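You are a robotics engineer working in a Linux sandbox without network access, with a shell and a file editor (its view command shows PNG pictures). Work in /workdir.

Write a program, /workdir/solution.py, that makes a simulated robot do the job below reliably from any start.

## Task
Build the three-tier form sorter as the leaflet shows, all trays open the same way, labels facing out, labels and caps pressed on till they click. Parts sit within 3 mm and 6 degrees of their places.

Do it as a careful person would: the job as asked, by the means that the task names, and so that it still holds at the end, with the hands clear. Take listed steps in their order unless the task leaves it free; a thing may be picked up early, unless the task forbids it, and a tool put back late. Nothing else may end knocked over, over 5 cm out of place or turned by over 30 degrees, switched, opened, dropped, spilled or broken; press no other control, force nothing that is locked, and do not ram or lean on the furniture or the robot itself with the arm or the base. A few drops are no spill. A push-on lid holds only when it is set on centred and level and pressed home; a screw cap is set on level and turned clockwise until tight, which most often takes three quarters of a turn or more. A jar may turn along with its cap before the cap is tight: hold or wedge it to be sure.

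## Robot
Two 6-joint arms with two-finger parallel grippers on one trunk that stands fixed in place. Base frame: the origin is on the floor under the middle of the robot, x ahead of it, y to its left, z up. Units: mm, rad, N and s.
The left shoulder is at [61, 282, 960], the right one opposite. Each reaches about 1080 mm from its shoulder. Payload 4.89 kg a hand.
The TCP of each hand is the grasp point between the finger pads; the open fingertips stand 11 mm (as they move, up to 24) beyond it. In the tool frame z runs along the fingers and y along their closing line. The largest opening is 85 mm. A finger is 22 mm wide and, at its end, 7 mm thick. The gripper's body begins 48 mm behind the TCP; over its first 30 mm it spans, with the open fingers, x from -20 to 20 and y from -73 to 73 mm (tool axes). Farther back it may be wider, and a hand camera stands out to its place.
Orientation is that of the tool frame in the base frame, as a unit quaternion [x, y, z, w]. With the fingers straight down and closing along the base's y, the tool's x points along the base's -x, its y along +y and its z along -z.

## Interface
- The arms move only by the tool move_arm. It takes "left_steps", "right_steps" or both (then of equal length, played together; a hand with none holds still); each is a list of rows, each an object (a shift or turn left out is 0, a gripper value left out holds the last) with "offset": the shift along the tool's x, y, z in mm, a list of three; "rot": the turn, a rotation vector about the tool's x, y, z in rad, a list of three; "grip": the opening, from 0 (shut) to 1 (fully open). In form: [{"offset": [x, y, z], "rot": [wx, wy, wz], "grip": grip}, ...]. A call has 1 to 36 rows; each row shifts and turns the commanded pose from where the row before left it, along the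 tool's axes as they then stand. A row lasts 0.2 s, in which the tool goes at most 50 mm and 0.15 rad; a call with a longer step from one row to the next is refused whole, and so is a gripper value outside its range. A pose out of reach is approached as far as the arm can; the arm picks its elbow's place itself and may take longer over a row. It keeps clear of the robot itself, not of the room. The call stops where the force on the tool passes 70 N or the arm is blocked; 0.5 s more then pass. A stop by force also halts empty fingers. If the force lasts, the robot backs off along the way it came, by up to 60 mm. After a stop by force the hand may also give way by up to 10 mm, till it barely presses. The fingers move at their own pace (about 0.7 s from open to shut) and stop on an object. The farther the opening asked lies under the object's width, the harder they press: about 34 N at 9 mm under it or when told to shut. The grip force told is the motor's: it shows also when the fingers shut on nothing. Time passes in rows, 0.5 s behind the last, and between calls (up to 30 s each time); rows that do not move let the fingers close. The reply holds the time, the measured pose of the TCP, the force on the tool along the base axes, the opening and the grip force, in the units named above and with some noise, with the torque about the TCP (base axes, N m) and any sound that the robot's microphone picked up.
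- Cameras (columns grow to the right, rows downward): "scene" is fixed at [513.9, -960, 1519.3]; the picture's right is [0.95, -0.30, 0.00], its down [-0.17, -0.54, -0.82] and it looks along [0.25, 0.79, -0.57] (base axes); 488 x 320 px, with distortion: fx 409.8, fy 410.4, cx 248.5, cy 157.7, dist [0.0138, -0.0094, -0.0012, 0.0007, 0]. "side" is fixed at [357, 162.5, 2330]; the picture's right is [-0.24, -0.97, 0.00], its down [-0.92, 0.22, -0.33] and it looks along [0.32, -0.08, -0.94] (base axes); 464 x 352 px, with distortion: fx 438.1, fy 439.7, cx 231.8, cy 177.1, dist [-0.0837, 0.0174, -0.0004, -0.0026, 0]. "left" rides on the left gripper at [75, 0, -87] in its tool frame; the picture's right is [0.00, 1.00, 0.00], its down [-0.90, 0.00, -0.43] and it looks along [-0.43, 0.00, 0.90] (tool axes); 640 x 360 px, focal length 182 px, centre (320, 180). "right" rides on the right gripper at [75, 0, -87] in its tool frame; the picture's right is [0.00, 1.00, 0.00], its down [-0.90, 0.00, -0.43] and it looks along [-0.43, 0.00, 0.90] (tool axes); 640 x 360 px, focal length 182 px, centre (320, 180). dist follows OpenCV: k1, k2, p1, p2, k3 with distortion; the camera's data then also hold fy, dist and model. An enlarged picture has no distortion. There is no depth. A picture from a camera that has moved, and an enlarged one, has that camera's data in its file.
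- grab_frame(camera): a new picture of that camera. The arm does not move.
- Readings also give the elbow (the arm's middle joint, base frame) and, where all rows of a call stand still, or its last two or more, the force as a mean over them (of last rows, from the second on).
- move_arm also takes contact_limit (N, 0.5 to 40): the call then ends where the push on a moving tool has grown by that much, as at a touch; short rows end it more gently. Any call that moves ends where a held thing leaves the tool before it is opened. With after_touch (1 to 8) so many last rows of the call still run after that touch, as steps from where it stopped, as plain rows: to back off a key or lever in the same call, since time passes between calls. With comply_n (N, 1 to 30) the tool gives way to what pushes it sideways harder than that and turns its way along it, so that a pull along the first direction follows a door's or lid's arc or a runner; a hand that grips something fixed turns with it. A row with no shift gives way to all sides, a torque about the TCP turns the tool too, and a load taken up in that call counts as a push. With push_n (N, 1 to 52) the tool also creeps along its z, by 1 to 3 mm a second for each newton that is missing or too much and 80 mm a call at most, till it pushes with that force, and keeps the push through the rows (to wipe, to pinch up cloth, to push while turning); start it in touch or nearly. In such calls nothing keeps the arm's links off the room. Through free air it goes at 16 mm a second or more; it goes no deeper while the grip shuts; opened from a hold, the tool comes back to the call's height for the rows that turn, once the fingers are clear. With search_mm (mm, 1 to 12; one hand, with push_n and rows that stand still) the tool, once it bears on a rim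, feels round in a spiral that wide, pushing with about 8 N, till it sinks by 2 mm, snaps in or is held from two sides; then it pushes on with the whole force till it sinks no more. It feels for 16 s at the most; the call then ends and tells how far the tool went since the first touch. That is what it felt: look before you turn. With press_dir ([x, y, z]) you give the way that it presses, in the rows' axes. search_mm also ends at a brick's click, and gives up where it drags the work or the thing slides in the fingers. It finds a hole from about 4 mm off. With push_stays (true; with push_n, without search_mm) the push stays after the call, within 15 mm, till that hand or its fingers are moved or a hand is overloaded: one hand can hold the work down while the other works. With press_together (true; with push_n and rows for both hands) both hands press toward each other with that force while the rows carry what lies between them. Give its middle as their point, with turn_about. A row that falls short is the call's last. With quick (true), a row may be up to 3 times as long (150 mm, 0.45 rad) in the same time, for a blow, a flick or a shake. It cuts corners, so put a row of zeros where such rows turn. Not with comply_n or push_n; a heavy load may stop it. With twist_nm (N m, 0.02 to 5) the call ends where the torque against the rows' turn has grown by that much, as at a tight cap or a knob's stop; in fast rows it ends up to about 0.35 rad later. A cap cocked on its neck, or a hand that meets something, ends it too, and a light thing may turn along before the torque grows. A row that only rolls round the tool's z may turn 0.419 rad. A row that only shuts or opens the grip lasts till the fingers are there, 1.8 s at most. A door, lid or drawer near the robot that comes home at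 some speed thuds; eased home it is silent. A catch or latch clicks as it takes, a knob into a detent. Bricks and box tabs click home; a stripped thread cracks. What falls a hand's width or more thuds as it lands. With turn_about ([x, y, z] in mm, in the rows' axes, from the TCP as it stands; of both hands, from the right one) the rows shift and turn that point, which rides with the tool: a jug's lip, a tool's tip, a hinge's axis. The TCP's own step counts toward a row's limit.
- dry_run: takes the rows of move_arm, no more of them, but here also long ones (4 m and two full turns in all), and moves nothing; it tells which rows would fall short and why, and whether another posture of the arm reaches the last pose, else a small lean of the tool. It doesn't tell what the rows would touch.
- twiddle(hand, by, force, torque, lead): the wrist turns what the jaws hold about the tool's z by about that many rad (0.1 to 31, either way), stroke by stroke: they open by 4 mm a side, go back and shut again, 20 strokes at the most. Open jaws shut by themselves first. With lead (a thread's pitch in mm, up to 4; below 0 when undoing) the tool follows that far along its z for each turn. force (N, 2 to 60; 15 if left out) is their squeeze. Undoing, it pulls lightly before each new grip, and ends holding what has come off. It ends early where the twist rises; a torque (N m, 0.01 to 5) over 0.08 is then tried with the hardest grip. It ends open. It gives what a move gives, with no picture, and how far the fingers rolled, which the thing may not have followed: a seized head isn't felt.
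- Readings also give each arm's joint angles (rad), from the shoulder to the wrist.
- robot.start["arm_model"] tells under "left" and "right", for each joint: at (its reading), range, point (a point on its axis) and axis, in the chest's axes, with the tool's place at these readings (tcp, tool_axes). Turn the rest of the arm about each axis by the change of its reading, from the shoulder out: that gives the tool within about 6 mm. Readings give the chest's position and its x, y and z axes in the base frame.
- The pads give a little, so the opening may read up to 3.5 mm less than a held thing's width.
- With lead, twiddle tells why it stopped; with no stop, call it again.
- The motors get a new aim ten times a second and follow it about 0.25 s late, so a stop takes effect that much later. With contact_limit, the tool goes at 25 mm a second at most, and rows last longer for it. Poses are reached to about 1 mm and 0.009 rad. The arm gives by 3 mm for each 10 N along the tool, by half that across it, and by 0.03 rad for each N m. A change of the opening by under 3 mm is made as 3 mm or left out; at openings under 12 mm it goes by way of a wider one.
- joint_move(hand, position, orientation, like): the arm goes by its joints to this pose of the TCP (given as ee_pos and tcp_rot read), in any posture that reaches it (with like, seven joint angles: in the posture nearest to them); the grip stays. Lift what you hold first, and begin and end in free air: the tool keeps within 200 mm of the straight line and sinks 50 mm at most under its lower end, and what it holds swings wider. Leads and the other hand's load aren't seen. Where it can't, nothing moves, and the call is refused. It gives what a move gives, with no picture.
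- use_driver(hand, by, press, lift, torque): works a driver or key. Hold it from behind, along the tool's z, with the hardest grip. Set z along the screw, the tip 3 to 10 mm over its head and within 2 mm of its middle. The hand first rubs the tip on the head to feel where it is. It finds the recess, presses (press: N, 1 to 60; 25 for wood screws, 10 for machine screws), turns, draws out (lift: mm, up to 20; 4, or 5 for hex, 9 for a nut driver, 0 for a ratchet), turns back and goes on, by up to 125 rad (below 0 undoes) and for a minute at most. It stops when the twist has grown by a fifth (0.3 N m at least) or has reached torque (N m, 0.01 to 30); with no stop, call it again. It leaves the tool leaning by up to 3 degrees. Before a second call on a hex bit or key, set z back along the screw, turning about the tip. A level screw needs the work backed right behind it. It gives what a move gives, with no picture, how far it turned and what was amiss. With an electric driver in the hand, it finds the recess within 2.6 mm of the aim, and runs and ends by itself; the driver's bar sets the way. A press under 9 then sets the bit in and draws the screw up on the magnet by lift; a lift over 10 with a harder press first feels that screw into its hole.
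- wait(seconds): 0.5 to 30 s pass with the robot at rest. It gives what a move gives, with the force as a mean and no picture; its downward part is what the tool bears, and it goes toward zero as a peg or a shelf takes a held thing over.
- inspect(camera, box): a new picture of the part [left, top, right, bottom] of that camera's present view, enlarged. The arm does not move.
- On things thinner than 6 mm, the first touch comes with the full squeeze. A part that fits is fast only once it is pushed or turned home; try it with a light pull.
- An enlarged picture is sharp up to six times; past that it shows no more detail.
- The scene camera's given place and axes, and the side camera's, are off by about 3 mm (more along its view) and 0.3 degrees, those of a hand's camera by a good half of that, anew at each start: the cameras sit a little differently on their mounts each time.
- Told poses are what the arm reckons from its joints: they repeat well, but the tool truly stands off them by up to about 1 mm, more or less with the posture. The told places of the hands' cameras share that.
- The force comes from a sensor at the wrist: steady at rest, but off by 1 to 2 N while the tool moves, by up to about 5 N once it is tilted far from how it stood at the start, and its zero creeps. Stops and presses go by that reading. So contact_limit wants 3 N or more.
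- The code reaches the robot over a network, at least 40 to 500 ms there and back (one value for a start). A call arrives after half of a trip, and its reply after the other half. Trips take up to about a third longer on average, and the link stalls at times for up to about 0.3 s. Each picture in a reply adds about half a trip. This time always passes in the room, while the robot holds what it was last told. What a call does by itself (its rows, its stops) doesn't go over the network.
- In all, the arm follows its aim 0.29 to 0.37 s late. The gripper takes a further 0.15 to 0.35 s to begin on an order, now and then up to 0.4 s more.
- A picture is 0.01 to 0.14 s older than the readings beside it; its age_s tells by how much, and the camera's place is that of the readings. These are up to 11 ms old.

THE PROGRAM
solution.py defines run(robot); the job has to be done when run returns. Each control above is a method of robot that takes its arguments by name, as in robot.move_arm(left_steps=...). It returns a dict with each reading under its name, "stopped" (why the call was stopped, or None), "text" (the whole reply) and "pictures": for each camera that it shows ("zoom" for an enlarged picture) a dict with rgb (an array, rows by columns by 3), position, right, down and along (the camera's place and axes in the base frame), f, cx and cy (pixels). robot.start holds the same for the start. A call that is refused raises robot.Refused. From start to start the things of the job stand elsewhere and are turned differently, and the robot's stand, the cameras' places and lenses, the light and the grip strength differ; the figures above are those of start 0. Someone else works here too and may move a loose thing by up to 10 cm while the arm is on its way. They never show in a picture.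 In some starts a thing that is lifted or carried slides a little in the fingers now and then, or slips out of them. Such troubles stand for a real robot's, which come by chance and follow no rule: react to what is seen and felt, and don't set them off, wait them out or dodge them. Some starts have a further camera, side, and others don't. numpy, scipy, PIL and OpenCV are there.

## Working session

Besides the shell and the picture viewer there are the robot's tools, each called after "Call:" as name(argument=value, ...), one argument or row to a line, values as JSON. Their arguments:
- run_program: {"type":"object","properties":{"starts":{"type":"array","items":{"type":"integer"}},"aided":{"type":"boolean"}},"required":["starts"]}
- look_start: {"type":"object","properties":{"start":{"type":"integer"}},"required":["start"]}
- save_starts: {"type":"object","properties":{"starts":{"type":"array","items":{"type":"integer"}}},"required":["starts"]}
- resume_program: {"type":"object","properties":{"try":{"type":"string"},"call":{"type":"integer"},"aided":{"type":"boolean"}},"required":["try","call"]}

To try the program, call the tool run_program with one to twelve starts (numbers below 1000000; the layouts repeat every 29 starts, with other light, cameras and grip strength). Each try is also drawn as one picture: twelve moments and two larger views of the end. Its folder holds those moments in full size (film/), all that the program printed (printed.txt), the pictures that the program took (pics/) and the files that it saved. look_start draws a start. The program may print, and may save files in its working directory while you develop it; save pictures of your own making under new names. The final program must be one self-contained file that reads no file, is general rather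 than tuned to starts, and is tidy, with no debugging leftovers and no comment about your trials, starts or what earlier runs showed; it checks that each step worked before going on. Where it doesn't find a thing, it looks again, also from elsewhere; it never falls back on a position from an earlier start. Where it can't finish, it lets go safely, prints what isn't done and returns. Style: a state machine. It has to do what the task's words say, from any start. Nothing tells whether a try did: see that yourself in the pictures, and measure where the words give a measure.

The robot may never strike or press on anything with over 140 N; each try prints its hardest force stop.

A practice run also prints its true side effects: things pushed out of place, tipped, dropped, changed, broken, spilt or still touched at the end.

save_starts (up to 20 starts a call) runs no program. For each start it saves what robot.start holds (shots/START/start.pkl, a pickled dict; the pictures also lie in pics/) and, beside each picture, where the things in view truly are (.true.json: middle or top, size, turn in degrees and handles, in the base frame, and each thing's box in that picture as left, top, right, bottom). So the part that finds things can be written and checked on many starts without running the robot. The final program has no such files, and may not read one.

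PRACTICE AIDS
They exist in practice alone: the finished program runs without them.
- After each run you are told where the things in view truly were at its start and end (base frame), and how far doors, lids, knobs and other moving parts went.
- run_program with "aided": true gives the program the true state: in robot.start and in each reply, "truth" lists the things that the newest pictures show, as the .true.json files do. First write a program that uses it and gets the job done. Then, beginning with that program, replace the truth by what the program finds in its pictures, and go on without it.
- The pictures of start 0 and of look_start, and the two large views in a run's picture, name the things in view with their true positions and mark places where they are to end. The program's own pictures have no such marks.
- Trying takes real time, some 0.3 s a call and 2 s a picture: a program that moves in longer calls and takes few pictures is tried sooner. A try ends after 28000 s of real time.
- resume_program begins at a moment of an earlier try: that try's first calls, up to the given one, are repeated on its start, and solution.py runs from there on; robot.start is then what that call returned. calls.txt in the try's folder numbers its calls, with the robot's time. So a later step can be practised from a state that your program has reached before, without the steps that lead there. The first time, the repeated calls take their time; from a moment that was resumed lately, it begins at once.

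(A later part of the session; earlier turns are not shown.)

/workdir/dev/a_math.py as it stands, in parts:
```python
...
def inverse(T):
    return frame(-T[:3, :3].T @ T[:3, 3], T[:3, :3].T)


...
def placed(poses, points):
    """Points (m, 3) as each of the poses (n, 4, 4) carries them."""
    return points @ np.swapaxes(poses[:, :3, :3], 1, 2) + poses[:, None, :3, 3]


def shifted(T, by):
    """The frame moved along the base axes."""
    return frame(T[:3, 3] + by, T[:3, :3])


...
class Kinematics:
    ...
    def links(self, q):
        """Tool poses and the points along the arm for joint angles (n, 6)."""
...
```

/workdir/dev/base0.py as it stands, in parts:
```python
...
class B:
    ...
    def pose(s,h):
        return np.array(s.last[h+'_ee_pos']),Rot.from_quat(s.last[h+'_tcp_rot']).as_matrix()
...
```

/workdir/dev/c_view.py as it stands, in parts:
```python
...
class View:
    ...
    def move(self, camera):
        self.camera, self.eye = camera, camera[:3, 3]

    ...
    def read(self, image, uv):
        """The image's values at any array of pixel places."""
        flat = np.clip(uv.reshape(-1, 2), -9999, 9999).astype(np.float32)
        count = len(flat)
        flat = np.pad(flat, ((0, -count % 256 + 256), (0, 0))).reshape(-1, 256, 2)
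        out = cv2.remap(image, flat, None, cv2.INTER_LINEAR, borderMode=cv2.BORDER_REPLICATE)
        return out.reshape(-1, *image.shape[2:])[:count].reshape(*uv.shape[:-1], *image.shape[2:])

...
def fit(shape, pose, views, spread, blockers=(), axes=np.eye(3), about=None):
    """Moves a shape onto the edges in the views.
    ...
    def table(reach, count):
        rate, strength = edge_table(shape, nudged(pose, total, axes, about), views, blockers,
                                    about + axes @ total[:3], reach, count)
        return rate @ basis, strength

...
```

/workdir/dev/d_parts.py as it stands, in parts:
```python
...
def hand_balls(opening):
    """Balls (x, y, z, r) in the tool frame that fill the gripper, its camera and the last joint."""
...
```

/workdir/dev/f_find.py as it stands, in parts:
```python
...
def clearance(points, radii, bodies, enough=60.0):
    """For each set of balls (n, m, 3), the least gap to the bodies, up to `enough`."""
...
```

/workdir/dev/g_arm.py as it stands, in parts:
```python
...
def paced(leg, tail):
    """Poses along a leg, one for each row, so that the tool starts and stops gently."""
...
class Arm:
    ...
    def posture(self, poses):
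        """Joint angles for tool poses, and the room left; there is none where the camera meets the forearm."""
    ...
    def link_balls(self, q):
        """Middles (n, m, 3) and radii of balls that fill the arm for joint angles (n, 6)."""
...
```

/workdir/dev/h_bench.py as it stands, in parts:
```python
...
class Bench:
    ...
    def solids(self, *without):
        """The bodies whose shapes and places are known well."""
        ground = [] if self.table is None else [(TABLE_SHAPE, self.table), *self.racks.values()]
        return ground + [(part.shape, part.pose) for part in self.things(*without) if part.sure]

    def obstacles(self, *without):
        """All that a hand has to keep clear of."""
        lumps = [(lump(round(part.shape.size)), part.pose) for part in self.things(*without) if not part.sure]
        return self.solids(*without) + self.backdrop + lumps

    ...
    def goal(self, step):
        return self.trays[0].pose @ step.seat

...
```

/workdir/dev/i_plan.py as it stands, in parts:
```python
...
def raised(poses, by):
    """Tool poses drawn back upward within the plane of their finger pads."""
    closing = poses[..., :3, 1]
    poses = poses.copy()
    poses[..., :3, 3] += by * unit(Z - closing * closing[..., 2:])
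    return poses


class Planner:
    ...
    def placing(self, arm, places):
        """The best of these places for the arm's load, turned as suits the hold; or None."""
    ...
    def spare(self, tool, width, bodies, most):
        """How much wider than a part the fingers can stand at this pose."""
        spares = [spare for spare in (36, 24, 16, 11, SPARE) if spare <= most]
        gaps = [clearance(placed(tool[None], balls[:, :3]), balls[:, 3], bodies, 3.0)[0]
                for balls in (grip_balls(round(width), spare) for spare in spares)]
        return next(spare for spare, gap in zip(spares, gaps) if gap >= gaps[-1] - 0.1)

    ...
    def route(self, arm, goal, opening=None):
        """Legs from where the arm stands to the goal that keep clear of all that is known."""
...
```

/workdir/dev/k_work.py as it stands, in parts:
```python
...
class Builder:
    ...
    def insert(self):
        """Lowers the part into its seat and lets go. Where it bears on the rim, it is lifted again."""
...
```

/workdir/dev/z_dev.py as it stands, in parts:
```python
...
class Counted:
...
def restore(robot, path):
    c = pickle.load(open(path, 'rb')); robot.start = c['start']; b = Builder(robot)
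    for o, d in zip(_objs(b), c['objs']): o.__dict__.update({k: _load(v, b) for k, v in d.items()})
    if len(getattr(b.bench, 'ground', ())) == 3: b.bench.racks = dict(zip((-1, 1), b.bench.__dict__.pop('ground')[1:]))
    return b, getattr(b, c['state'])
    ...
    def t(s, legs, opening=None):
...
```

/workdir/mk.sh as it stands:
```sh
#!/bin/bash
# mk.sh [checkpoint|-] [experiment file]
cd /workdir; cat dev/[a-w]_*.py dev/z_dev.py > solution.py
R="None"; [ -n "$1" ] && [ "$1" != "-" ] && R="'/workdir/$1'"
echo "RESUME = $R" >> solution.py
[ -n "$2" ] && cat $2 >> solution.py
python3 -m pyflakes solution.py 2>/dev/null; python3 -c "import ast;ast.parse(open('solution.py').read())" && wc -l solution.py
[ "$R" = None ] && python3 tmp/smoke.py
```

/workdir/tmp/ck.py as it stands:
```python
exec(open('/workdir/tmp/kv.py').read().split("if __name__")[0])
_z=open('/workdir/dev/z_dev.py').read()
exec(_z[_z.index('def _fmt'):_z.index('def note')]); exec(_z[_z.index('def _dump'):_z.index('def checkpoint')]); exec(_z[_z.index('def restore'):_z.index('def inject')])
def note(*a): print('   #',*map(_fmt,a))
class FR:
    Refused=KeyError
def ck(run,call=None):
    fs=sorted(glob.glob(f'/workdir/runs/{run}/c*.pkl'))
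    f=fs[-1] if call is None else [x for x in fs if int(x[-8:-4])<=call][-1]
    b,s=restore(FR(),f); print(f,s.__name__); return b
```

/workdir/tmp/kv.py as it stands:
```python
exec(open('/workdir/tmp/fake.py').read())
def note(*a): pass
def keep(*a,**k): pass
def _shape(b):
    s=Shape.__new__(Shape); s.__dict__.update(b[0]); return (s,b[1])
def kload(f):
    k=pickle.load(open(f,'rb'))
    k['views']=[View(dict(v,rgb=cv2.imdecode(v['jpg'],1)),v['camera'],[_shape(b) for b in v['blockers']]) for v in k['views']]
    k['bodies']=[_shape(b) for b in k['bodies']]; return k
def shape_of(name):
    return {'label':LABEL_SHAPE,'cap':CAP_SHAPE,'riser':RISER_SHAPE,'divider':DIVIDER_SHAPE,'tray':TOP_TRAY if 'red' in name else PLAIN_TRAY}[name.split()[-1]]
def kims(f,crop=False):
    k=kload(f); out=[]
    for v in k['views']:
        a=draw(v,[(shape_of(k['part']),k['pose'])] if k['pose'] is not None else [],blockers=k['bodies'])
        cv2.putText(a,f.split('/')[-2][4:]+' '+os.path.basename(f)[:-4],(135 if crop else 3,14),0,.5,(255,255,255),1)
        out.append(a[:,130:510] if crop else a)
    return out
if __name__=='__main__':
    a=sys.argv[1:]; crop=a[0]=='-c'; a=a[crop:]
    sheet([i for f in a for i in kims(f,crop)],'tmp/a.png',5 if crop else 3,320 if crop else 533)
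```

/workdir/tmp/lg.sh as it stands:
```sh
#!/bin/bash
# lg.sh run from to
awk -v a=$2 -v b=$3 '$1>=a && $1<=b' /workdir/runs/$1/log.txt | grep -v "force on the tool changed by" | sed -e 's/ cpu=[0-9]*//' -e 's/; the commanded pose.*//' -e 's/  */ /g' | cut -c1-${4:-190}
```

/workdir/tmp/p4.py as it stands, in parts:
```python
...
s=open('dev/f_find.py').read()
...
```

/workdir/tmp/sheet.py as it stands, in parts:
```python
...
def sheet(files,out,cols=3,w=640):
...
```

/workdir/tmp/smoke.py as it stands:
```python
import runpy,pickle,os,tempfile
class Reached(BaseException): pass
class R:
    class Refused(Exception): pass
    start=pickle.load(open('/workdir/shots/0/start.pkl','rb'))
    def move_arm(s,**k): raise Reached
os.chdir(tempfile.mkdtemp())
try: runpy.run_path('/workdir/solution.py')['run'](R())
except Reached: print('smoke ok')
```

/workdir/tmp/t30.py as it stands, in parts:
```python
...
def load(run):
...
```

```bash
cd /workdir && sed -n 108,172p dev/a_math.py; cat > tmp/x1.py <<'E'
exec(open('/workdir/tmp/ck.py').read())
b=ck('027_start36',434); arm=b.move.arm
for h in (45,22,0):
    T=raised(b.move.pick,h); q,room=arm.posture(T[None]); M,r=arm.link_balls(q)
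    g=clearance(M[0][:,None],r[:,None],b.bench.obstacles(b.part),60.)
    print(h,q,room,g.round(), M[0][g.argmin()])
print({k:v.round(2).tolist() for k,v in arm.kinematics.links(q)[1].items()})
E
python3 tmp/x1.py; cat > tmp/x2.py <<'E'
def experiment(b,state):
    r=b.arms[0].robot
    print(r.wait(seconds=.5)['left_joint angles'])
    for c in r.start['pictures']:
        if c in('scene','side'):
            p=r.start['pictures'][c]; V=(np.array([690,100,860.])-p['position']); z=V@p['along']
            u,v=p['cx']+p['f']*(V@p['right'])/z,p['cy']+p['f']*(V@p['down'])/z
            r.inspect(camera=c,box=[u-90,v-60,u+90,v+60])
    r.grab_frame(camera='right')
    raise SystemExit
E
./mk.sh runs/027_start36/c0434.pkl tmp/x2.py
```

```text
    """One arm, in the posture with the elbow up and the wrist ahead of the forearm."""

    def __init__(self, start, hand):
        model = start["arm_model"][hand]
        used = [0, 1, 3, 4, 5, 6]
        point = np.array(model["point"], float)[used] + start["chest position"]
        axis = np.array(model["axis"], float)[used]
        tcp = np.array(model["tcp"], float) + start["chest position"]
        self.range = np.array(model["range"], float)[used]
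        self.base = point[0]
        self.side = 1.0 if self.base[1] > 0 else -1.0
        across = unit(axis[1])
        self.lateral = (point - self.base) @ across
        plane = point - self.lateral[:, None] * across
        self.upper = np.linalg.norm(plane[2] - plane[1])
        self.fore = np.linalg.norm(plane[3] - plane[2])
        self.wrist = abs((point[5] - point[4]) @ unit(axis[4]))
        self.hand = -(point[4] - tcp) @ np.array(model["tool_axes"][2], float)

    def _plane(self, heading):
        c, s, o = np.cos(heading), np.sin(heading), np.zeros_like(heading)
        return np.stack([c, s, o], -1), np.stack([-s, c, o], -1)

    def solve(self, poses):
        """Joint angles for tool poses (n, 4, 4), and how much room is left to the limits."""
        poses = np.asarray(poses).reshape(-1, 4, 4)
        x, z = poses[:, :3, 0], poses[:, :3, 2]
        centre = poses[:, :3, 3] - self.hand * z - self.base
        radius = np.maximum(np.hypot(centre[:, 0], centre[:, 1]), 1.0)
        heading = (np.arctan2(centre[:, 1], centre[:, 0])
                   - np.arcsin(np.clip(self.lateral[4] / radius, -1, 1)))
        u, n = self._plane(heading)
        e = unit(np.cross(z, n))
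        w = centre - self.wrist * e
        out, up = (w * u).sum(1), w[:, 2]
        span = np.hypot(out, up)
        elbow = np.arccos(np.clip((span ** 2 - self.upper ** 2 - self.fore ** 2)
                                  / (2 * self.upper * self.fore), -1, 1))
        lift = np.arctan2(out, up) - np.arctan2(self.fore * np.sin(elbow),
                                                self.upper + self.fore * np.cos(elbow))
        pitch = lift + elbow + np.arctan2(e[:, 2], (e * u).sum(1))
        sway = np.arccos(np.clip(-self.side * (z * n).sum(1), -1, 1))
        roll = self.side * np.arctan2((np.cross(z, e) * x).sum(1), -(e * x).sum(1))
        q = np.stack([-self.side * heading, lift, elbow, pitch, sway, roll], 1)
        room = np.minimum(q - self.range[:, 0], self.range[:, 1] - q).min(1)
        return q, np.min([room, elbow - 0.12, np.sin(sway) - 0.3, 2.58 - sway], 0)

    def links(self, q):
        """Tool poses and the points along the arm for joint angles (n, 6)."""
        q = np.asarray(q, float).reshape(-1, 6)
        u, n = self._plane(-self.side * q[:, 0])

        def ray(angle):
            return np.sin(angle)[:, None] * u + np.cos(angle)[:, None] * Z

        elbow = self.base + self.upper * ray(q[:, 1])
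        end = elbow + self.fore * ray(q[:, 1] + q[:, 2])
        e = ray(q[:, 1] + q[:, 2] - q[:, 3] + np.pi / 2)
        bend = end + self.lateral[4] * n
        centre = bend + self.wrist * e
        z = np.sin(q[:, 4:5]) * np.cross(n, e) - self.side * np.cos(q[:, 4:5]) * n
        x = -np.cos(q[:, 5:6]) * e + self.side * np.sin(q[:, 5:6]) * np.cross(z, e)
        poses = np.tile(np.eye(4), (len(q), 1, 1))
        poses[:, :3] = np.stack([x, np.cross(z, x), z, centre + self.hand * z], -1)
        return poses, dict(n=n, e=e, z=z, elbow=elbow, end=end, bend=bend, centre=centre)
/workdir/runs/027_start36/c0434.pkl fetch
45 [[0.26 1.04 1.52 3.14 0.47 2.2 ]] [0.16] [60. 60. 60. 60. 60. 60. 60. 60. 60. 60. 60. 60. 60. 60. 60. 60. 60. 52. 52. 53. 54. 57. 54. 60. 20. 35.  5.  4.  0.] [670.53 -18.81 844.46]
22 [[0.26 1.09 1.5  3.17 0.47 2.2 ]] [0.16] [60. 60. 60. 60. 60. 60. 60. 60. 60. 60. 60. 60. 60. 60. 60. 60. 60. 29. 29. 30. 32. 36. 34. 51. 21. 35.  7.  2.  1.] [670.53 -18.81 821.46]
0 [[0.26 1.13 1.48 3.19 0.47 2.2 ]] [0.16] [60. 60. 60. 60. 60. 60. 60. 60. 60. 60. 60. 60. 60. 60. 60. 60. 52.  7.  7.  8. 11. 16. 17. 29. 20. 36.  5.  4.  5.] [669.8   33.54 821.15]
{'n': [[0.26, 0.97, 0.0]], 'e': [[0.81, -0.21, 0.55]], 'z': [[0.01, -0.92, -0.38]], 'elbow': [[431.62, 321.33, 1141.1]], 'end': [[622.07, 270.76, 802.28]], 'bend': [[587.68, 141.24, 802.28]], 'centre': [[668.6, 119.76, 856.87]]}
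2644 solution.py
```

Call:
resume_program(
  try="027_start36",
  call=441,
)

```text
start 36: the program ran to its end; ended at 775 s after 4 calls; force stops 0; side effects: none; picture: runs/028_start36/film.png
truly, at the start (base frame, mm): blue form tray middle [843.0, -8.0, 758.0], turned -88.0 degrees; riser middle [718.0, 381.0, 784.0], turned -91.0 degrees; riser middle [744.0, -414.0, 784.0], turned -86.0 degrees; riser middle [764.0, 380.0, 784.0], turned -91.0 degrees; riser middle [948.0, 378.0, 784.0], turned -91.0 degrees; green form tray middle [831.0, 229.0, 766.0], turned -91.0 degrees; riser middle [790.0, -411.0, 784.0], turned -86.0 degrees; riser middle [810.0, 380.0, 784.0], turned -91.0 degrees; riser middle [974.0, -400.0, 784.0], turned -86.0 degrees; riser middle [836.0, -408.0, 784.0], turned -86.0 degrees; red form tray middle [850.0, -257.0, 766.0], turned -86.0 degrees; divider middle [862.0, -457.0, 768.0], turned 4.0 degrees; blue label clip middle [1084.0, 366.0, 746.0], turned 25.0 degrees; green label clip middle [865.0, 461.0, 751.0], turned 177.0 degrees; red label clip middle [707.0, 426.0, 754.0], turned 25.0 degrees; corner cap middle [1013.0, 347.0, 749.0], turned 38.0 degrees
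truly, at the end (base frame, mm): blue form tray middle [852.0, -10.0, 758.0], turned -87.0 degrees; riser middle [758.0, 77.0, 872.0], turned 53.0 degrees; riser middle [768.0, -105.0, 796.0], turned -30.0 degrees; riser middle [758.0, 76.0, 796.0], turned 111.0 degrees; riser middle [938.0, 86.0, 796.0], turned 153.0 degrees; green form tray middle [853.0, -10.0, 834.0], turned -87.0 degrees; riser middle [768.0, -105.0, 872.0], turned -8.0 degrees; riser middle [938.0, 86.0, 872.0], turned 65.0 degrees; riser middle [947.0, -96.0, 796.0], turned -88.0 degrees; riser middle [947.0, -96.0, 872.0], turned 153.0 degrees; red form tray middle [853.0, -10.0, 910.0], turned -87.0 degrees; divider middle [922.0, -6.0, 916.0], turned 93.0 degrees; blue label clip middle [737.0, -16.0, 766.0], turned -87.0 degrees; green label clip middle [738.0, -16.0, 842.0], turned -87.0 degrees; red label clip middle [738.0, -16.0, 918.0], turned -87.0 degrees; corner cap middle [672.0, -125.0, 749.0], turned -179.0 degrees
[0.26, 1.124, 0.0, 1.485, 3.197, 0.475, 2.217]
```

```bash
cd /workdir && ls runs/028_start36/pics; python3 - <<'E'
import glob,sys
sys.path.insert(0,'tmp'); from sh import sheet
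import numpy as np; from PIL import Image
fs=[f for f in sorted(glob.glob('runs/028_start36/pics/*.png')) if not '/000' in f]
sheet([np.array(Image.open(f).convert('RGB').resize((640,400))) for f in fs[-3:]],'tmp/a.png',3,640)
E
grep "refit .* tray" runs/027_start36/log.txt | tail -22 | head -6 | cut -c1-120; python3 - <<'E'
exec(open('/workdir/tmp/ck.py').read())
b=ck('027_start36',434); print(b.bench.trays[0].pose[:3,3])
E
```

```text
493_zoom.json
493_zoom.png
494_zoom.json
494_zoom.png
495_right.json
495_right.png
 487 refit red tray [0.6 -5.6 1.2] [-0.001 0.001 0.011] 0.30 422 1.00
 491 refit red tray [-0.6 2.3 0.8] [0.001 -0.0 -0.026] 0.33 586 1.00
 494 refit red tray [0.7 3.5 0.1] [0.0 -0.0 -0.02] 0.49 560 1.00
 501 refit red tray [-1.8 -4.3 1.2] [-0.0 0.001 0.029] 0.30 425 1.00
 504 refit red tray [0.3 0.3 0.9] [0.002 -0.001 -0.021] 0.33 401 1.00
 511 refit red tray [-0.4 -5.2 1.6] [-0.0 0.001 0.017] 0.30 412 1.00
/workdir/runs/027_start36/c0434.pkl fetch
[844.8   -8.18 740.  ]
```

View /workdir/tmp/a.png

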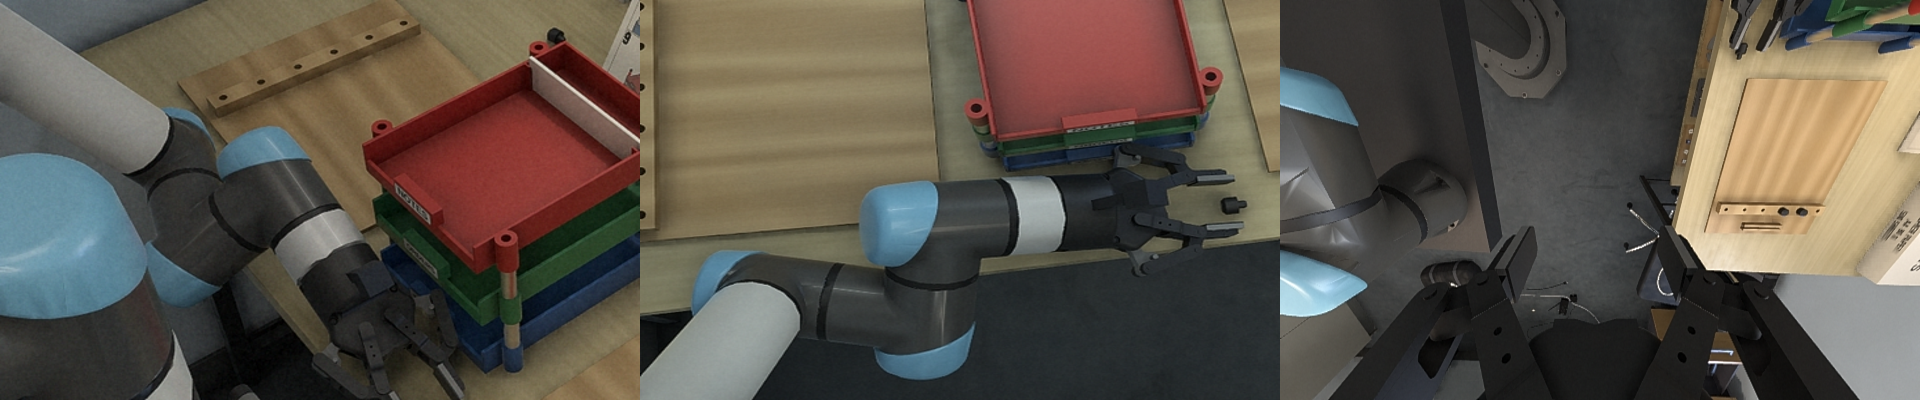

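```bash
cd /workdir && sed -n 44,52p dev/d_parts.py; sed -n 76,102p dev/d_parts.py; sed -n 434,442p runs/027_start36/calls.txt; cat > tmp/x1.py <<'E'
exec(open('/workdir/tmp/ck.py').read())
b=ck('027_start36',434); arm=b.move.arm; pl=b.planner; B=b.bench.obstacles(b.part)
sp=pl.spare(b.move.pick,b.move.width,B,24); op=b.move.width+sp; print(arm.opening,op)
legs=pl.route(arm,raised(b.move.pick,45),op); T=np.concatenate(legs+[[raised(b.move.pick,h) for h in (30,15,0)]])[-16:]
tower=[(p.shape,p.pose) for p in b.bench.parts if p.seat is not None]
print(T[:,:3,3].round().T)
for o in (arm.opening,op):
    h=hand_balls(round(o)); print(o,clearance(placed(T,h[:,:3]),h[:,3],tower,60.).round())
print(clearance(*arm.link_balls(arm.posture(T)[0]),tower,60.).round())
E
python3 tmp/x1.py; grep -h "hardest" runs/02[2-7]*/log.txt -l; grep "refit .* tray" runs/027_start36/log.txt | awk '$1<445' | tail -3 | cut -c1-120;  tmp/lg.sh 027_start36 395 424 200 | grep -v "=="
```

```text
CAMERA_BALL = (81, 0, -107, 24)


def finger_tip(opening):
    """How far the fingertips stand beyond the TCP."""
    return math.sqrt(57.5 ** 2 - (opening / 2 - 5.6) ** 2) - 33.0


    return Shape(boxes, rods=[(0, 0, -290, -100, 42, 42)], pitch=100)


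@functools.lru_cache(maxsize=None)
def hand_balls(opening):
    """Balls (x, y, z, r) in the tool frame that fill the gripper, its camera and the last joint."""
    tip, half = finger_tip(opening), opening / 2
    balls = [(0, 0, z, 43) for z in range(-130, -281, -30)]
    balls += [CAMERA_BALL, (58, 0, -121, 17), (-40, 0, -100, 22), (-40, 0, -122, 22)]
    for side in (-1, 1):
        balls += [(x, side * (half + y), tip - 0.5, 0.5)
                  for x in (-10.5, -5, 0, 5, 10.5) for y in (0.5, 6.5)]
        balls += [(x, side * (half + 3.5), tip - z, 3.5)
                  for x in (-7.5, 0, 7.5) for z in (4, 10, 16, 23, 31)]
        balls += [(x, side * (half + 9.5), tip - z, 4.5) for x in (-3.5, 3.5) for z in (12, 20, 29)]
        balls += [(0, side * (half + 14), tip - 38, 10), (0, side * 8, -66, 20), (0, side * 22, -85, 22)]
        for x in (-7, 7):
            balls += [(x, side * (half + 8), tip - 49, 13), (x, side * (half + 21), tip - 52, 13),
                      (x, side * (half / 2 + 29), tip / 2 - 64, 15)]
    return np.array(balls, float)


@functools.lru_cache(maxsize=None)
def grip_balls(width, spare):
    """The hand as it stands open round a thing, with its fingertips as they shut on it."""
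    shut = hand_balls(width)
    return np.vstack([hand_balls(min(width + spare, 85)), shut[shut[:, 3] < 1]])
434 755.4 s inspect
435 764.5 s move_arm
436 765.6 s move_arm
437 769.5 s move_arm
438 770.3 s move_arm
439 770.4 s inspect
440 771.7 s move_arm
441 773.2 s move_arm
442 774.6 s move_arm
/workdir/runs/027_start36/c0434.pkl fetch
34.4 42.0
runs/027_start36/log.txt
 332 refit red tray [-0.8 0.6 -0.6] [0.002 -0.001 -0.004] 0.79 941 1.00
 359 refit red tray [-0.4 -0.1 -0.5] [-0.0 -0.0 0.001] 0.65 643 1.00
 397 refit red tray [1.1 -0.0 -1.0] [0.002 0.002 0.003] 0.76 356 1.00
 397 refit red tray [1.1 -0.0 -1.0] [0.002 0.002 0.003] 0.76 356 1.00
 397 in hand red label [0.1 -0.9 -0.1] [0.002 0.005 -0.005] 0.79 0.79 57
 398 over [-0.6 -0.2 13.3] [0.004 -0.006 -0.008] [0.1 0.3 1.0]
 399 down True [-0.2 -0.3 1.6] [-0.002 -0.003 -0.001] [-0.4 -0.3 1.1]
 402 refit red label [-0.1 -0.1 1.8] [0.013 -0.008 -0.002] 0.91 87 1.00
 405 touch left True [-0.2 0.3 0.8] [-0.9 0.3 1.8]
 406 pushed 18 [-0.1 -0.0 0.3] [-3.1 1.1 18.7] False None
 407 reply {'heard': 'snap'}
 407 pushed 30 [-0.6 -0.2 -1.4] [-6.7 3.4 28.8] True None
 415 at home cap [0.0 0.0 0.0] 0.00 0
 415 recognised cap <1015.8 349.8 749.0 x[-0. -0. -1.] z[ 0.78 0.62 -0. ]> 2.58 0.56 True False
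 415 plan cap 2.75 11.12 inf 1.95
 415 move rear left cap on the red tray left 2.75 18.00 False <1013.9 348.4 770.5 x[0.72 0.58 0.38] z[ 0.3 0.24 -0.92]> <675.3 -121.5 749.0 x[-0. 0. -1.] z[-0.02 1. 0. ]>
 417 refit cap [0.5 -0.5 -0.2] [0.0 -0.0 -0.006] 0.67 92 0.99
 420 gripped False [-0.5 -0.1 0.3] [0.006 -0.001 0.003] 18.10 [-0.6 -0.8 0.2]
 423 in hand cap [0.1 -0.5 -0.3] [0.0 -0.006 -0.001] 0.57 0.57 95Traceback (most recent call last):
  File "/workdir/tmp/x1.py", line 4, in <module>
    legs=pl.route(arm,raised(b.move.pick,45),op); T=np.concatenate(legs+[[raised(b.move.pick,h) for h in (30,15,0)]])[-16:]
  File "/workdir/dev/i_plan.py", line 258, in route
    raise Setback(f"the {arm.hand} arm finds no free way")
Setback: the left arm finds no free way
```

```bash
cd /workdir && sed -i 's/^sp=pl.spare/pl.other(arm).pose=frame((420,-300,1070),DOWN); sp=pl.spare/' tmp/x1.py && python3 tmp/x1.py; cat > tmp/t32.py <<'E'
exec(open('/workdir/tmp/ck.py').read())
def note(*a): pass
R=[]
for d in sorted(glob.glob('runs/02[257]_start*')):
    for l in open(d+'/log.txt'):
        if '== fetch' not in l: continue
        c=int(l.split()[0]); b,s=restore(FR(),f'{d}/c{c:04d}.pkl')
        if s.__name__!='fetch': continue
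        arm=b.move.arm; B=b.bench.obstacles(b.part); tower=[(p.shape,p.pose) for p in b.bench.parts if p.seat is not None]
        for w,T in (('pick',b.move.pick),)+((('place',b.move.place@b.move.hold),) if b.move.place is not None and not b.part.shape.round and b.part.name!='divider' else ()):
            Ts=np.array([raised(T,h) for h in (0,22,45)]); h=hand_balls(round(b.move.width+7)); h=h[h[:,3]>9]
            L=arm.link_balls(arm.posture(Ts)[0])
            R.append((d[5:],c,b.part.name,w,clearance(*L,B[:3],60.).min(),clearance(*L,tower,60.).min(),clearance(*L,b.bench.backdrop,60.).min(),clearance(placed(Ts,h[:,:3]),h[:,3],tower,60.).min(),np.degrees(np.arccos(-T[2,2]))))
pickle.dump(R,open('tmp/t32.pkl','wb')); print(len(R))
for k,n in ((4,'links-table'),(5,'links-tower'),(6,'links-back'),(7,'hand-tower')):
    print(n); [print('  ',*r[:4],np.round(r[4:])) for r in sorted(R,key=lambda r:r[k])[:7]]
E
python3 tmp/t32.py
```

```text
/workdir/runs/027_start36/c0434.pkl fetch
34.4 42.0
[[ 590.  597.  604.  611.  617.  624.  631.  638.  645.  651.  658.  665.  672.  672.  672.  672.]
 [  27.   16.    6.   -5.  -16.  -27.  -38.  -49.  -60.  -71.  -82.  -93. -104. -104. -104. -104.]
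 [ 894.  887.  880.  873.  866.  859.  852.  845.  837.  830.  823.  816.  809.  794.  779.  764.]]
34.4 [60. 60. 60. 58. 51. 46. 41. 33. 25. 19. 13.  7.  6.  6.  8.  5.]
42.0 [60. 60. 60. 56. 49. 44. 37. 30. 23. 17. 11.  5.  3.  4.  6.  3.]
[60. 60. 60. 55. 50. 44. 36. 29. 23. 18. 12.  6.  0.  0.  2.  4.]
1152
links-table
   025_start30 500 cap pick [ 4. 60. 60. 60. 56.]
   027_start52 567 cap pick [ 6. 60. 60. 60. 67.]
   027_start45 499 cap pick [ 6. 60. 60. 60. 67.]
   027_start33 428 cap pick [ 6. 60. 60. 60. 67.]
   027_start36 434 cap pick [ 6.  0. 60.  7. 68.]
   022_start26 585 cap pick [ 6. 60. 60. 60. 68.]
   025_start32 424 cap pick [ 6. 60. 60. 52. 67.]
links-tower
   027_start36 434 cap pick [ 6.  0. 60.  7. 68.]
   022_start22 406 red tray pick [60.  4. 60. 12. 10.]
   027_start41 458 cap pick [60.  4. 60.  4. 23.]
   027_start36 457 cap pick [23.  5. 60. 12. 56.]
   027_start41 478 cap pick [60.  8. 60.  6. 23.]
   027_start43 803 cap pick [50. 10. 60. -3. 56.]
   027_start43 788 cap pick [50. 10. 60. -2. 56.]
links-back
   022_start26 415 red label pick [60. 60. -1. 60. 12.]
   025_start60 371 red label pick [56. 60.  0. 60. 11.]
   025_start49 36 blue label pick [58. 60.  0. 60. 11.]
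   025_start73 517 cap pick [50. 60.  1. 60.  0.]
   022_start22 458 red label pick [60. 60.  2. 60. 10.]
   027_start39 190 green label pick [52. 60.  2. 60. 11.]
   025_start60 226 green label pick [44. 60.  3. 60. 37.]
hand-tower
   027_start43 828 cap pick [50. 10. 60. -3. 56.]
   027_start43 803 cap pick [50. 10. 60. -3. 56.]
   027_start43 818 cap pick [50. 10. 60. -2. 56.]
   027_start43 798 cap pick [50. 10. 60. -2. 56.]
   027_start43 813 cap pick [50. 10. 60. -2. 56.]
   027_start43 782 cap pick [50. 10. 60. -2. 56.]
   027_start43 788 cap pick [50. 10. 60. -2. 56.]
```

```bash
cd /workdir && cat > tmp/x1.py <<'E'
exec(open('/workdir/tmp/ck.py').read())
b=ck('027_start36',434); t=b.bench.trays[0]
for f in ('k0423_hand','k0434_examine','k0439_refit','k0457_examine'):
    k=kload(f'runs/027_start36/{f}.pkl')
    for v in k['views']:
        r=max((fit(t.shape,shifted(t.pose,dx*X),[v],(3,3,.3,0,0,.005),b.bench.solids(t)) for dx in (0,4,8)),key=lambda r:r.share); print(f,r.pose[:3,3],round(r.share,2),r.count)
E
python3 tmp/x1.py; tmp/lg.sh 027_start43 470 830 210 | grep -v "==\|at home\|shoved\|refit red" | tail -75 | head -60
```

```text
/workdir/runs/027_start36/c0434.pkl fetch
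k0423_hand [844.28  -7.89 739.97] 0.86 43
k0434_examine [844.94  -8.77 739.94] 0.79 60
k0434_examine [845.4   -8.12 740.02] 0.8 52
k0434_examine [845.37  -8.69 740.  ] 0.86 17
k0439_refit [844.8   -8.18 740.  ] 0.0 0
k0457_examine [852.43 -11.52 739.98] 0.76 68
k0457_examine [853.67 -11.3  739.96] 0.61 89
k0457_examine [851.7   -8.93 740.03] 0.79 12
 673 sighting cap 1 [798.9 87.0 760.0]
 679 recognised cap <705.9 76.6 748.9 x[ 0.01 0.01 -1. ] z[-0.88 -0.47 -0.01]> 1.75 1.75 True False
 679 plan cap inf 0.82 inf 2.10
 679 plan cap inf 0.82 inf 2.10
 679 fishing cap
 679 SETBACK no way is found to take the front right cap on the red tray 
 690 unrecognised cap [705.9 76.6 748.9] 1.03
 701 unrecognised cap [587.8 -273.7 748.7] 1.16
 707 unrecognised cap [892.5 -90.8 757.0] 1.18
 707 sighting cap 1 [842.7 -85.3 767.9]
 707 sighting cap 1 [888.3 -90.1 839.1]
 726 unrecognised cap [709.0 82.3 857.1] -0.70
 726 sighting cap 2 [713.3 91.9 769.4]
 726 sighting cap 1 [743.2 84.3 763.1]
 726 sighting cap 1 [887.3 88.8 751.1]
 761 unrecognised cap [711.4 88.6 754.8] 1.40
 761 sighting cap 1 [703.8 89.8 840.3]
 761 sighting cap 1 [810.8 85.4 762.3]
 775 recognised cap <908.1 69.1 770.1 x[ 0.12 -0.27 -0.96] z[-0.38 0.88 -0.29]> 1.51 0.09 False True
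 777 recognised cap <913.0 76.7 782.4 x[ 0.01 -0.25 -0.97] z[-0.04 0.97 -0.25]> 1.54 0.13 False False
 777 plan cap inf 0.82 inf 2.10
 777 plan cap inf 0.82 inf 2.10
 777 fishing cap 4.42
 777 move front right cap on the red tray left 4.42 18.00 False <910.4 91.6 801.0 x[ 0.1 -0.55 0.83] z[ 0.14 -0.82 -0.56]> None
 777 SETBACK the left arm finds no free way 
 782 plan cap inf 0.82 inf 2.10
 782 plan cap inf 0.82 inf 2.10
 782 fishing cap 4.47
 782 move front right cap on the red tray left 4.47 18.00 False <910.8 89.5 799.6 x[ 0.1 -0.55 0.83] z[ 0.14 -0.82 -0.56]> None
 784 SETBACK the left arm finds no free way 
 788 plan cap inf 0.82 inf 2.10
 788 plan cap inf 0.82 inf 2.10
 788 fishing cap 4.43
 788 move front right cap on the red tray left 4.43 18.00 False <910.8 89.5 799.6 x[ 0.1 -0.55 0.83] z[ 0.14 -0.82 -0.56]> None
 789 SETBACK the left arm finds no free way 
 793 plan cap inf 0.82 inf 2.10
 793 plan cap inf 0.82 inf 2.10
 793 fishing cap 4.39
 793 move front right cap on the red tray left 4.39 18.00 False <910.4 91.6 801.0 x[ 0.1 -0.55 0.83] z[ 0.14 -0.82 -0.56]> None
 794 SETBACK the left arm finds no free way 
 798 plan cap inf 0.82 inf 2.10
 798 plan cap inf 0.82 inf 2.10
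 798 fishing cap 4.50
 798 move front right cap on the red tray left 4.50 18.00 False <910.8 89.5 799.6 x[ 0.1 -0.55 0.83] z[ 0.14 -0.82 -0.56]> None
 799 SETBACK the left arm finds no free way 
 803 plan cap inf 0.82 inf 2.10
 803 plan cap inf 0.82 inf 2.10
 803 fishing cap 4.50
 803 move front right cap on the red tray left 4.50 18.00 False <910.8 89.5 799.6 x[ 0.1 -0.55 0.83] z[ 0.14 -0.82 -0.56]> None
 804 SETBACK the left arm finds no free way 
 808 plan cap inf 0.82 inf 2.10
 808 plan cap inf 0.82 inf 2.10
 808 fishing cap 4.51
 808 move front right cap on the red tray left 4.51 18.00 False <910.4 91.6 801.0 x[ 0.1 -0.55 0.83] z[ 0.14 -0.82 -0.56]> None
 809 SETBACK the left arm finds no free way 
 813 plan cap inf 0.82 inf 2.10
 813 plan cap inf 0.82 inf 2.10
 813 fishing cap 4.48
 813 move front right cap on the red tray left 4.48 18.00 False <910.8 89.5 799.6 x[ 0.1 -0.55 0.83] z[ 0.14 -0.82 -0.56]> None
 814 SETBACK the left arm finds no free way 
```

```bash
cd /workdir && grep "sighting cap [2-9]\|stock cap\|recognised cap\|move .* cap\|== search" runs/027_start43/log.txt | awk '$1<680' | cut -c1-130 | head -50; ls runs/027_start43/film
```

```text
  22 stock cap <816.9 -386.6 770.9 x[ 1.   -0.05 -0.  ] z[ 0. -0.  1.]> 0.30 423 0.09
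  22 stock cap <865.0 -384.8 770.6 x[ 1.   -0.05 -0.  ] z[ 0. -0.  1.]> 0.85 304 0.97
  32 stock cap <808.5 386.2 770.9 x[ 1. -0.  0.] z[-0.  0.  1.]> 0.26 425 0.07
  32 stock cap <853.4 385.8 770.9 x[ 1. -0.  0.] z[-0.  0.  1.]> 0.26 394 0.08
  32 sighting cap 6 [797.4 -410.6 756.1]
  32 sighting cap 2 [861.3 323.3 766.9]
 371 unrecognised cap [861.3 323.3 766.9] None
 371 sighting cap 2 [948.6 278.7 748.6]
 377 recognised cap <947.2 277.0 749.0 x[-0. -0. -1.] z[-0.7  -0.72  0.  ]> 2.47 0.59 True False
 377 sighting cap 3 [957.4 224.0 748.5]
 377 move rear left cap on the red tray left 2.72 18.00 False <952.8 282.7 769.4 x[-0.7  -0.72  0.  ] z[-0. -0. -1.]> <691.2 300.7
 395 recognised cap <691.0 299.4 757.0 x[-0. -0. -1.] z[-0.87 -0.5   0.  ]> 2.42 0.25 False False
 395 move rear left cap on the red tray left 4.30 18.00 True <675.8 290.7 772.2 x[0.33 0.19 0.92] z[ 0.8   0.46 -0.38]> <904.7 93.
 419 move rear right cap on the red tray right 2.67 18.00 True <867.4 -384.9 793.4 x[-0.98  0.05 -0.2 ] z[ 0.19 -0.01 -0.98]> <909
 451 recognised cap <957.8 222.7 749.0 x[-0.  0. -1.] z[ 0.64 -0.77 -0.  ]> 2.48 0.39 True False
 451 move front left cap on the red tray left 2.35 18.00 False <956.8 223.9 769.7 x[ 0.63 -0.75  0.2 ] z[ 0.13 -0.15 -0.98]> <691.
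 469 recognised cap <691.4 299.4 757.0 x[-0. -0. -1.] z[-0.86 -0.5   0.  ]> 2.50 0.43 False False
 469 move front left cap on the red tray left 4.29 18.00 True <676.3 290.6 772.2 x[0.33 0.19 0.92] z[ 0.8   0.46 -0.38]> <724.4 87
 500 recognised cap <800.1 -409.0 757.0 x[ 0. -0. -1.] z[ 0.89 -0.45  0.  ]> 2.56 0.41 False False
 500 move front right cap on the red tray right 3.58 18.00 False <798.5 -418.3 776.4 x[0.12 0.7  0.71] z[ 0.12  0.7  -0.71]> None
 516 unrecognised cap [621.7 -249.4 770.5] 1.08
 516 == search t=1022 cpu=86
 526 unrecognised cap [587.7 -274.4 748.9] 1.20
 536 unrecognised cap [811.9 -86.6 764.1] None
 554 unrecognised cap [744.8 -101.5 755.6] 1.28
 564 unrecognised cap [938.9 -73.6 770.9] 0.93
 570 unrecognised cap [828.1 -86.1 762.4] None
 594 recognised cap <711.3 81.9 749.0 x[ 0.  0. -1.] z[0.76 0.65 0.  ]> 2.11 0.03 True True
 596 recognised cap <711.3 82.0 749.0 x[ 0.  0. -1.] z[0.77 0.64 0.  ]> 1.83 0.04 True True
 598 recognised cap <709.1 77.9 754.6 x[-0.04  0.36 -0.93] z[ 0.1  -0.93 -0.37]> 1.73 0.04 False True
 604 == search t=1184 cpu=102
 614 unrecognised cap [587.7 -273.5 747.7] 1.16
 620 unrecognised cap [892.8 -91.5 756.0] None
 639 unrecognised cap [709.8 82.4 856.5] 0.17
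 639 sighting cap 2 [713.9 86.4 748.2]
 673 unrecognised cap [890.4 95.6 753.4] 1.10
 679 recognised cap <705.9 76.6 748.9 x[ 0.01  0.01 -1.  ] z[-0.88 -0.47 -0.01]> 1.75 1.75 True False
00_0s.png
01_61s.png
02_112s.png
03_163s.png
04_253s.png
05_401s.png
06_621s.png
07_808s.png
08_1007s.png
09_1182s.png
10_1463s.png
11_1765s.png
```

View /workdir/runs/027_start43/film.png

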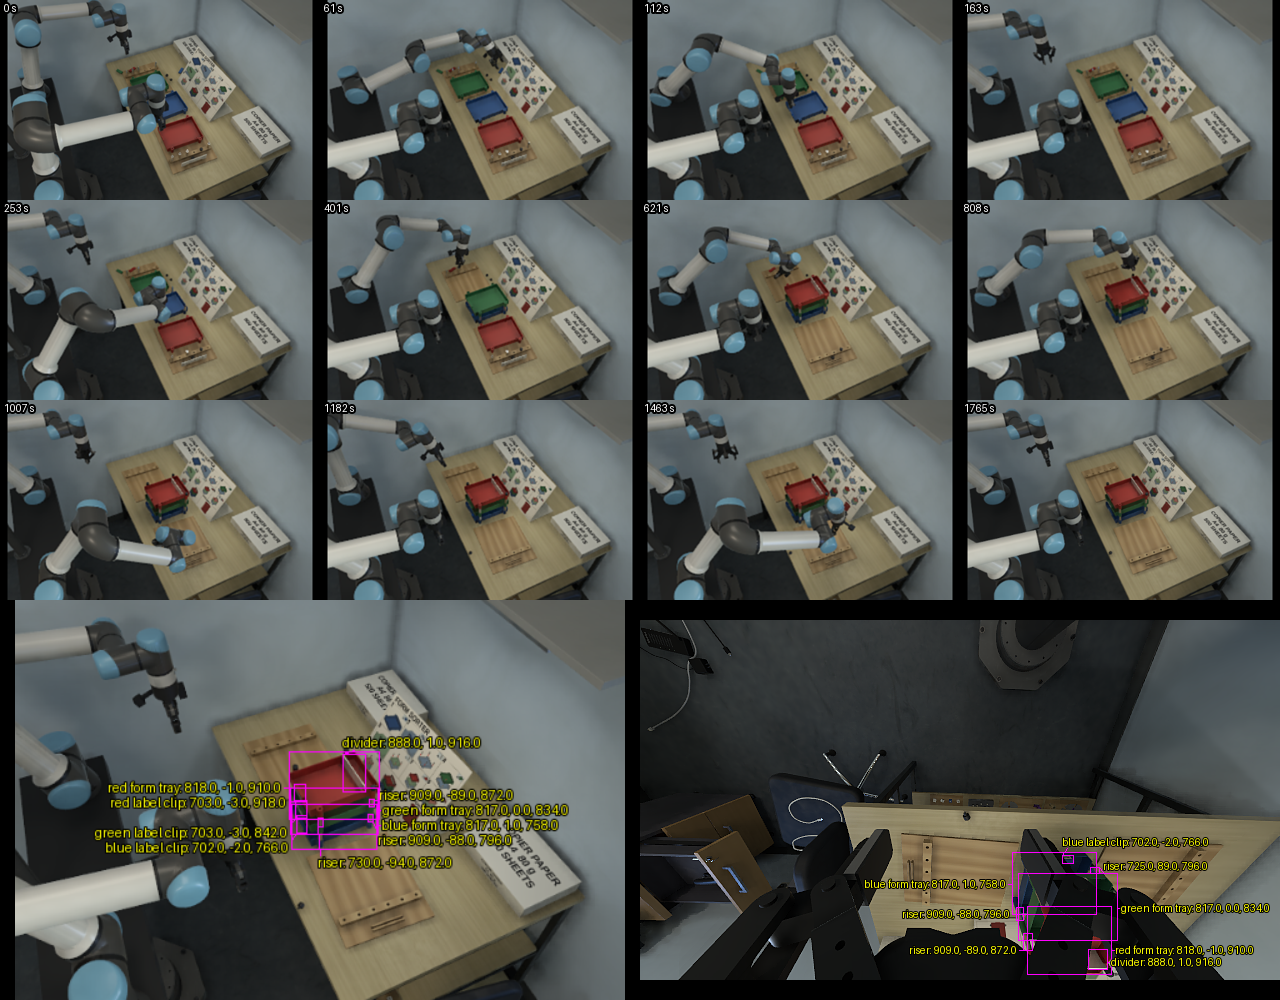

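```bash
cd /workdir && grep " recognised cap" runs/02[57]*/log.txt | awk '{m=$(NF-3); if(m<2.25) print $1,$2,$5,$6,$7,m,$(NF-2),$NF}' | sed 's/runs.//;s/.log.txt//' | grep -v start43; grep -h " recognised cap" runs/02[57]*/log.txt | wc -l; echo; python3 - <<'E'
import glob,re,numpy as np
# how far laid-down round parts end from where they were let go
for d in sorted(glob.glob('runs/02[257]_start*')):
    L=open(d+'/log.txt').read().split('\n'); last=None
    for i,l in enumerate(L):
        if ' move ' in l: mv=l
        if ' laid ' in l and ('cap on' in mv or 'riser on' in mv):
            r=next((x for x in L[i:i+12] if 'recognised' in x),None); c=int(l.split()[0])
            if r is None: continue
            import pickle
            f=sorted(x for x in glob.glob(d+'/c*.pkl') if int(x[-8:-4])<=c)[-1]
            pl=pickle.load(open(f,'rb'))['objs'][0]['place'][1]
            p=np.array(re.findall(r'-?\d+\.\d+',r)[:3],float); e=np.linalg.norm(p[:2]-pl[:2,3])
            if e>6 or mv.endswith('None'): print(d[5:],c,mv.split()[4],'rough' if mv.endswith('None') else 'exact',pl[:3,3].round(),round(e),l.split('laid')[1][:28])
E
```

```text
025_start58: 541 <630.2 56.2 749.0 2.20 0.27 False
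025_start73: 513 <932.3 448.0 751.1 2.20 0.10 True
027_start41: 458 <727.8 51.1 749.0 2.13 0.36 False
027_start41: 478 <727.9 51.4 749.0 1.81 0.27 False
027_start46: 444 <619.5 50.6 750.0 2.12 0.12 False
027_start52: 455 <942.6 25.0 749.3 2.17 0.12 False
106

022_start13 382 cap rough [693. 316. 764.] 4  True [0.1 0.2 -6.1] [-0.006
022_start14 549 cap rough [ 621. -245.  756.] 3  True [-0.0 0.3 -5.8] [0.002
022_start16 499 cap rough [650.  34. 756.] 6  True [0.2 -0.4 -6.2] [-0.00
022_start16 674 cap rough [650.  34. 756.] 1  True [-0.3 -0.1 -3.4] [0.00
022_start17 411 cap rough [670. 309. 764.] 3  True [-0.3 0.0 -6.6] [0.002
022_start22 154 riser exact [675.  72. 775.] 31  False [-0.4 0.3 -10.6] [0.0
022_start22 523 cap rough [675.  72. 756.] 4  True [0.1 -0.4 -6.3] [0.002
022_start22 621 cap rough [675.  72. 756.] 4  True [0.5 -0.1 -6.1] [-0.00
022_start24 390 cap exact [645. 141. 749.] 8  True [0.8 0.6 -1.5] [0.006 
022_start24 512 cap rough [645. 141. 756.] 11  True [0.5 -0.6 -6.5] [-0.00
022_start26 498 cap exact [671. 186. 749.] 11  True [0.0 0.1 -10.6] [-0.00
022_start26 572 cap exact [ 684. -439.  749.] 14  False [0.2 -0.7 -11.4] [-0.
022_start26 668 cap exact [671. 186. 749.] 13  True [-0.2 -0.4 -10.2] [-0.
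022_start26 721 cap rough [ 684. -439.  756.] 3  True [0.2 0.3 -5.9] [0.001 
022_start28 385 cap rough [682.  79. 756.] 10  True [0.3 -0.0 -2.5] [-0.00
025_start25 545 cap rough [ 664. -175.  756.] 4  True [0.0 -0.3 -6.5] [0.006
025_start28 517 cap exact [682.  80. 749.] 9  True [-0.4 -0.1 0.2] [-0.00
025_start28 567 cap rough [677. 155. 756.] 2  True [0.8 -0.1 -4.8] [-0.00
025_start35 445 cap rough [635.  52. 756.] 5  True [0.5 -0.2 -6.4] [-0.00
025_start60 427 cap rough [709. 297. 764.] 5  True [-0.2 0.5 -6.1] [0.001
025_start73 384 cap rough [633. -85. 756.] 4  True [0.1 0.1 -5.6] [0.003 
025_start73 449 cap rough [684. 318. 764.] 1  True [0.1 0.1 -6.5] [0.001 
025_start73 525 cap rough [625.  65. 756.] 1  True [0.1 0.3 -7.8] [0.005 
027_start37 363 cap rough [699. 285. 764.] 2  True [0.3 -0.3 -6.5] [-0.00
027_start41 382 cap rough [ 717. -270.  764.] 0  True [0.3 -0.2 -6.4] [0.0 -
027_start41 430 cap rough [670. 109. 756.] 3  True [-0.2 -0.1 -5.6] [-0.0
027_start41 486 cap rough [666.  59. 753.] 11  True [-0.7 -0.1 -0.0] [-0.0
027_start42 395 cap rough [692. 318. 764.] 4  True [-0.1 0.2 -6.1] [0.0 0
027_start43 508 cap rough [ 621. -250.  782.] 0  False [0.3 0.0 -12.0] [0.00
027_start45 491 cap rough [650.  61. 756.] 8  True [0.1 0.4 -6.1] [-0.003
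027_start46 344 cap rough [670. 310. 764.] 3  True [-0.0 0.3 -6.1] [-0.00
027_start52 397 cap rough [624.  59. 756.] 2  True [0.3 -0.1 -6.9] [-0.00
```

```bash
cd /workdir && cat > tmp/x1.py <<'E'
exec(open('/workdir/tmp/ck.py').read())
b=ck('027_start47',301); arm=b.move.arm; pl=b.planner; part=b.part
place=pl.placing(arm,[b.bench.goal(b.todo[0])])
legs=pl.route(arm,shifted(place,Z*58)@arm.hold)
print(len(legs), b.bench.table[:3,3])
for k,T in enumerate([p for leg in legs for p in paced(leg,leg is legs[-1])]): print(k+1,(T@inverse(arm.hold))[:3,3].round(),T[:3,2],end=' | ')
E
python3 tmp/x1.py; grep -h "left the tool" runs/02[257]*/log.txt | grep SETBACK | wc -l; for d in runs/02[257]*; do grep -h "slipped" $d/printed.txt; done | awk '{print $2,$3}' | sort | uniq -c
```

```text
/workdir/runs/027_start47/c0301.pkl carry
3 [591.42 610.09 740.  ]
1 [ 809. -423.  827.] [ 0.5   0.02 -0.87] | 2 [ 803. -423.  855.] [ 0.5   0.02 -0.87] | 3 [ 794. -423.  894.] [ 0.5   0.02 -0.87] | 4 [ 786. -423.  933.] [ 0.5   0.02 -0.87] | 5 [ 777. -423.  971.] [ 0.5   0.02 -0.87] | 6 [ 771. -423.  999.] [ 0.5   0.02 -0.87] | 7 [ 767. -423. 1013.] [ 0.5   0.02 -0.87] | 8 [ 772. -409. 1013.] [ 0.5   0.04 -0.87] | 9 [ 780. -382. 1013.] [ 0.49  0.09 -0.87] | 10 [ 791. -345. 1013.] [ 0.48  0.15 -0.87] | 11 [ 801. -308. 1013.] [ 0.45  0.21 -0.87] | 12 [ 810. -272. 1013.] [ 0.42  0.26 -0.87] | 13 [ 819. -236. 1013.] [ 0.39  0.31 -0.87] | 14 [ 826. -201. 1013.] [ 0.34  0.36 -0.87] | 15 [ 833. -166. 1013.] [ 0.3   0.4  -0.87] | 16 [ 840. -132. 1013.] [ 0.24  0.43 -0.87] | 17 [ 846.  -99. 1013.] [ 0.19  0.46 -0.87] | 18 [ 851.  -67. 1013.] [ 0.13  0.48 -0.87] | 19 [ 857.  -36. 1013.] [ 0.07  0.49 -0.87] | 20 [ 861.  -14. 1013.] [ 0.02  0.5  -0.87] | 21 [ 862.   -3. 1013.] [-0.    0.5  -0.87] | 22 [ 873.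    2. 1003.] [-0.    0.5  -0.87] | 23 [893.  11. 983.] [-0.    0.5  -0.87] | 24 [902.  15. 975.] [-0.    0.5  -0.87] | 25 [903.  15. 973.] [-0.    0.5  -0.87] | 19
      1 blue label
      8 cap has
      2 divider has
      1 green label
      2 green tray
      2 red label
      2 red tray
      1 riser has
```

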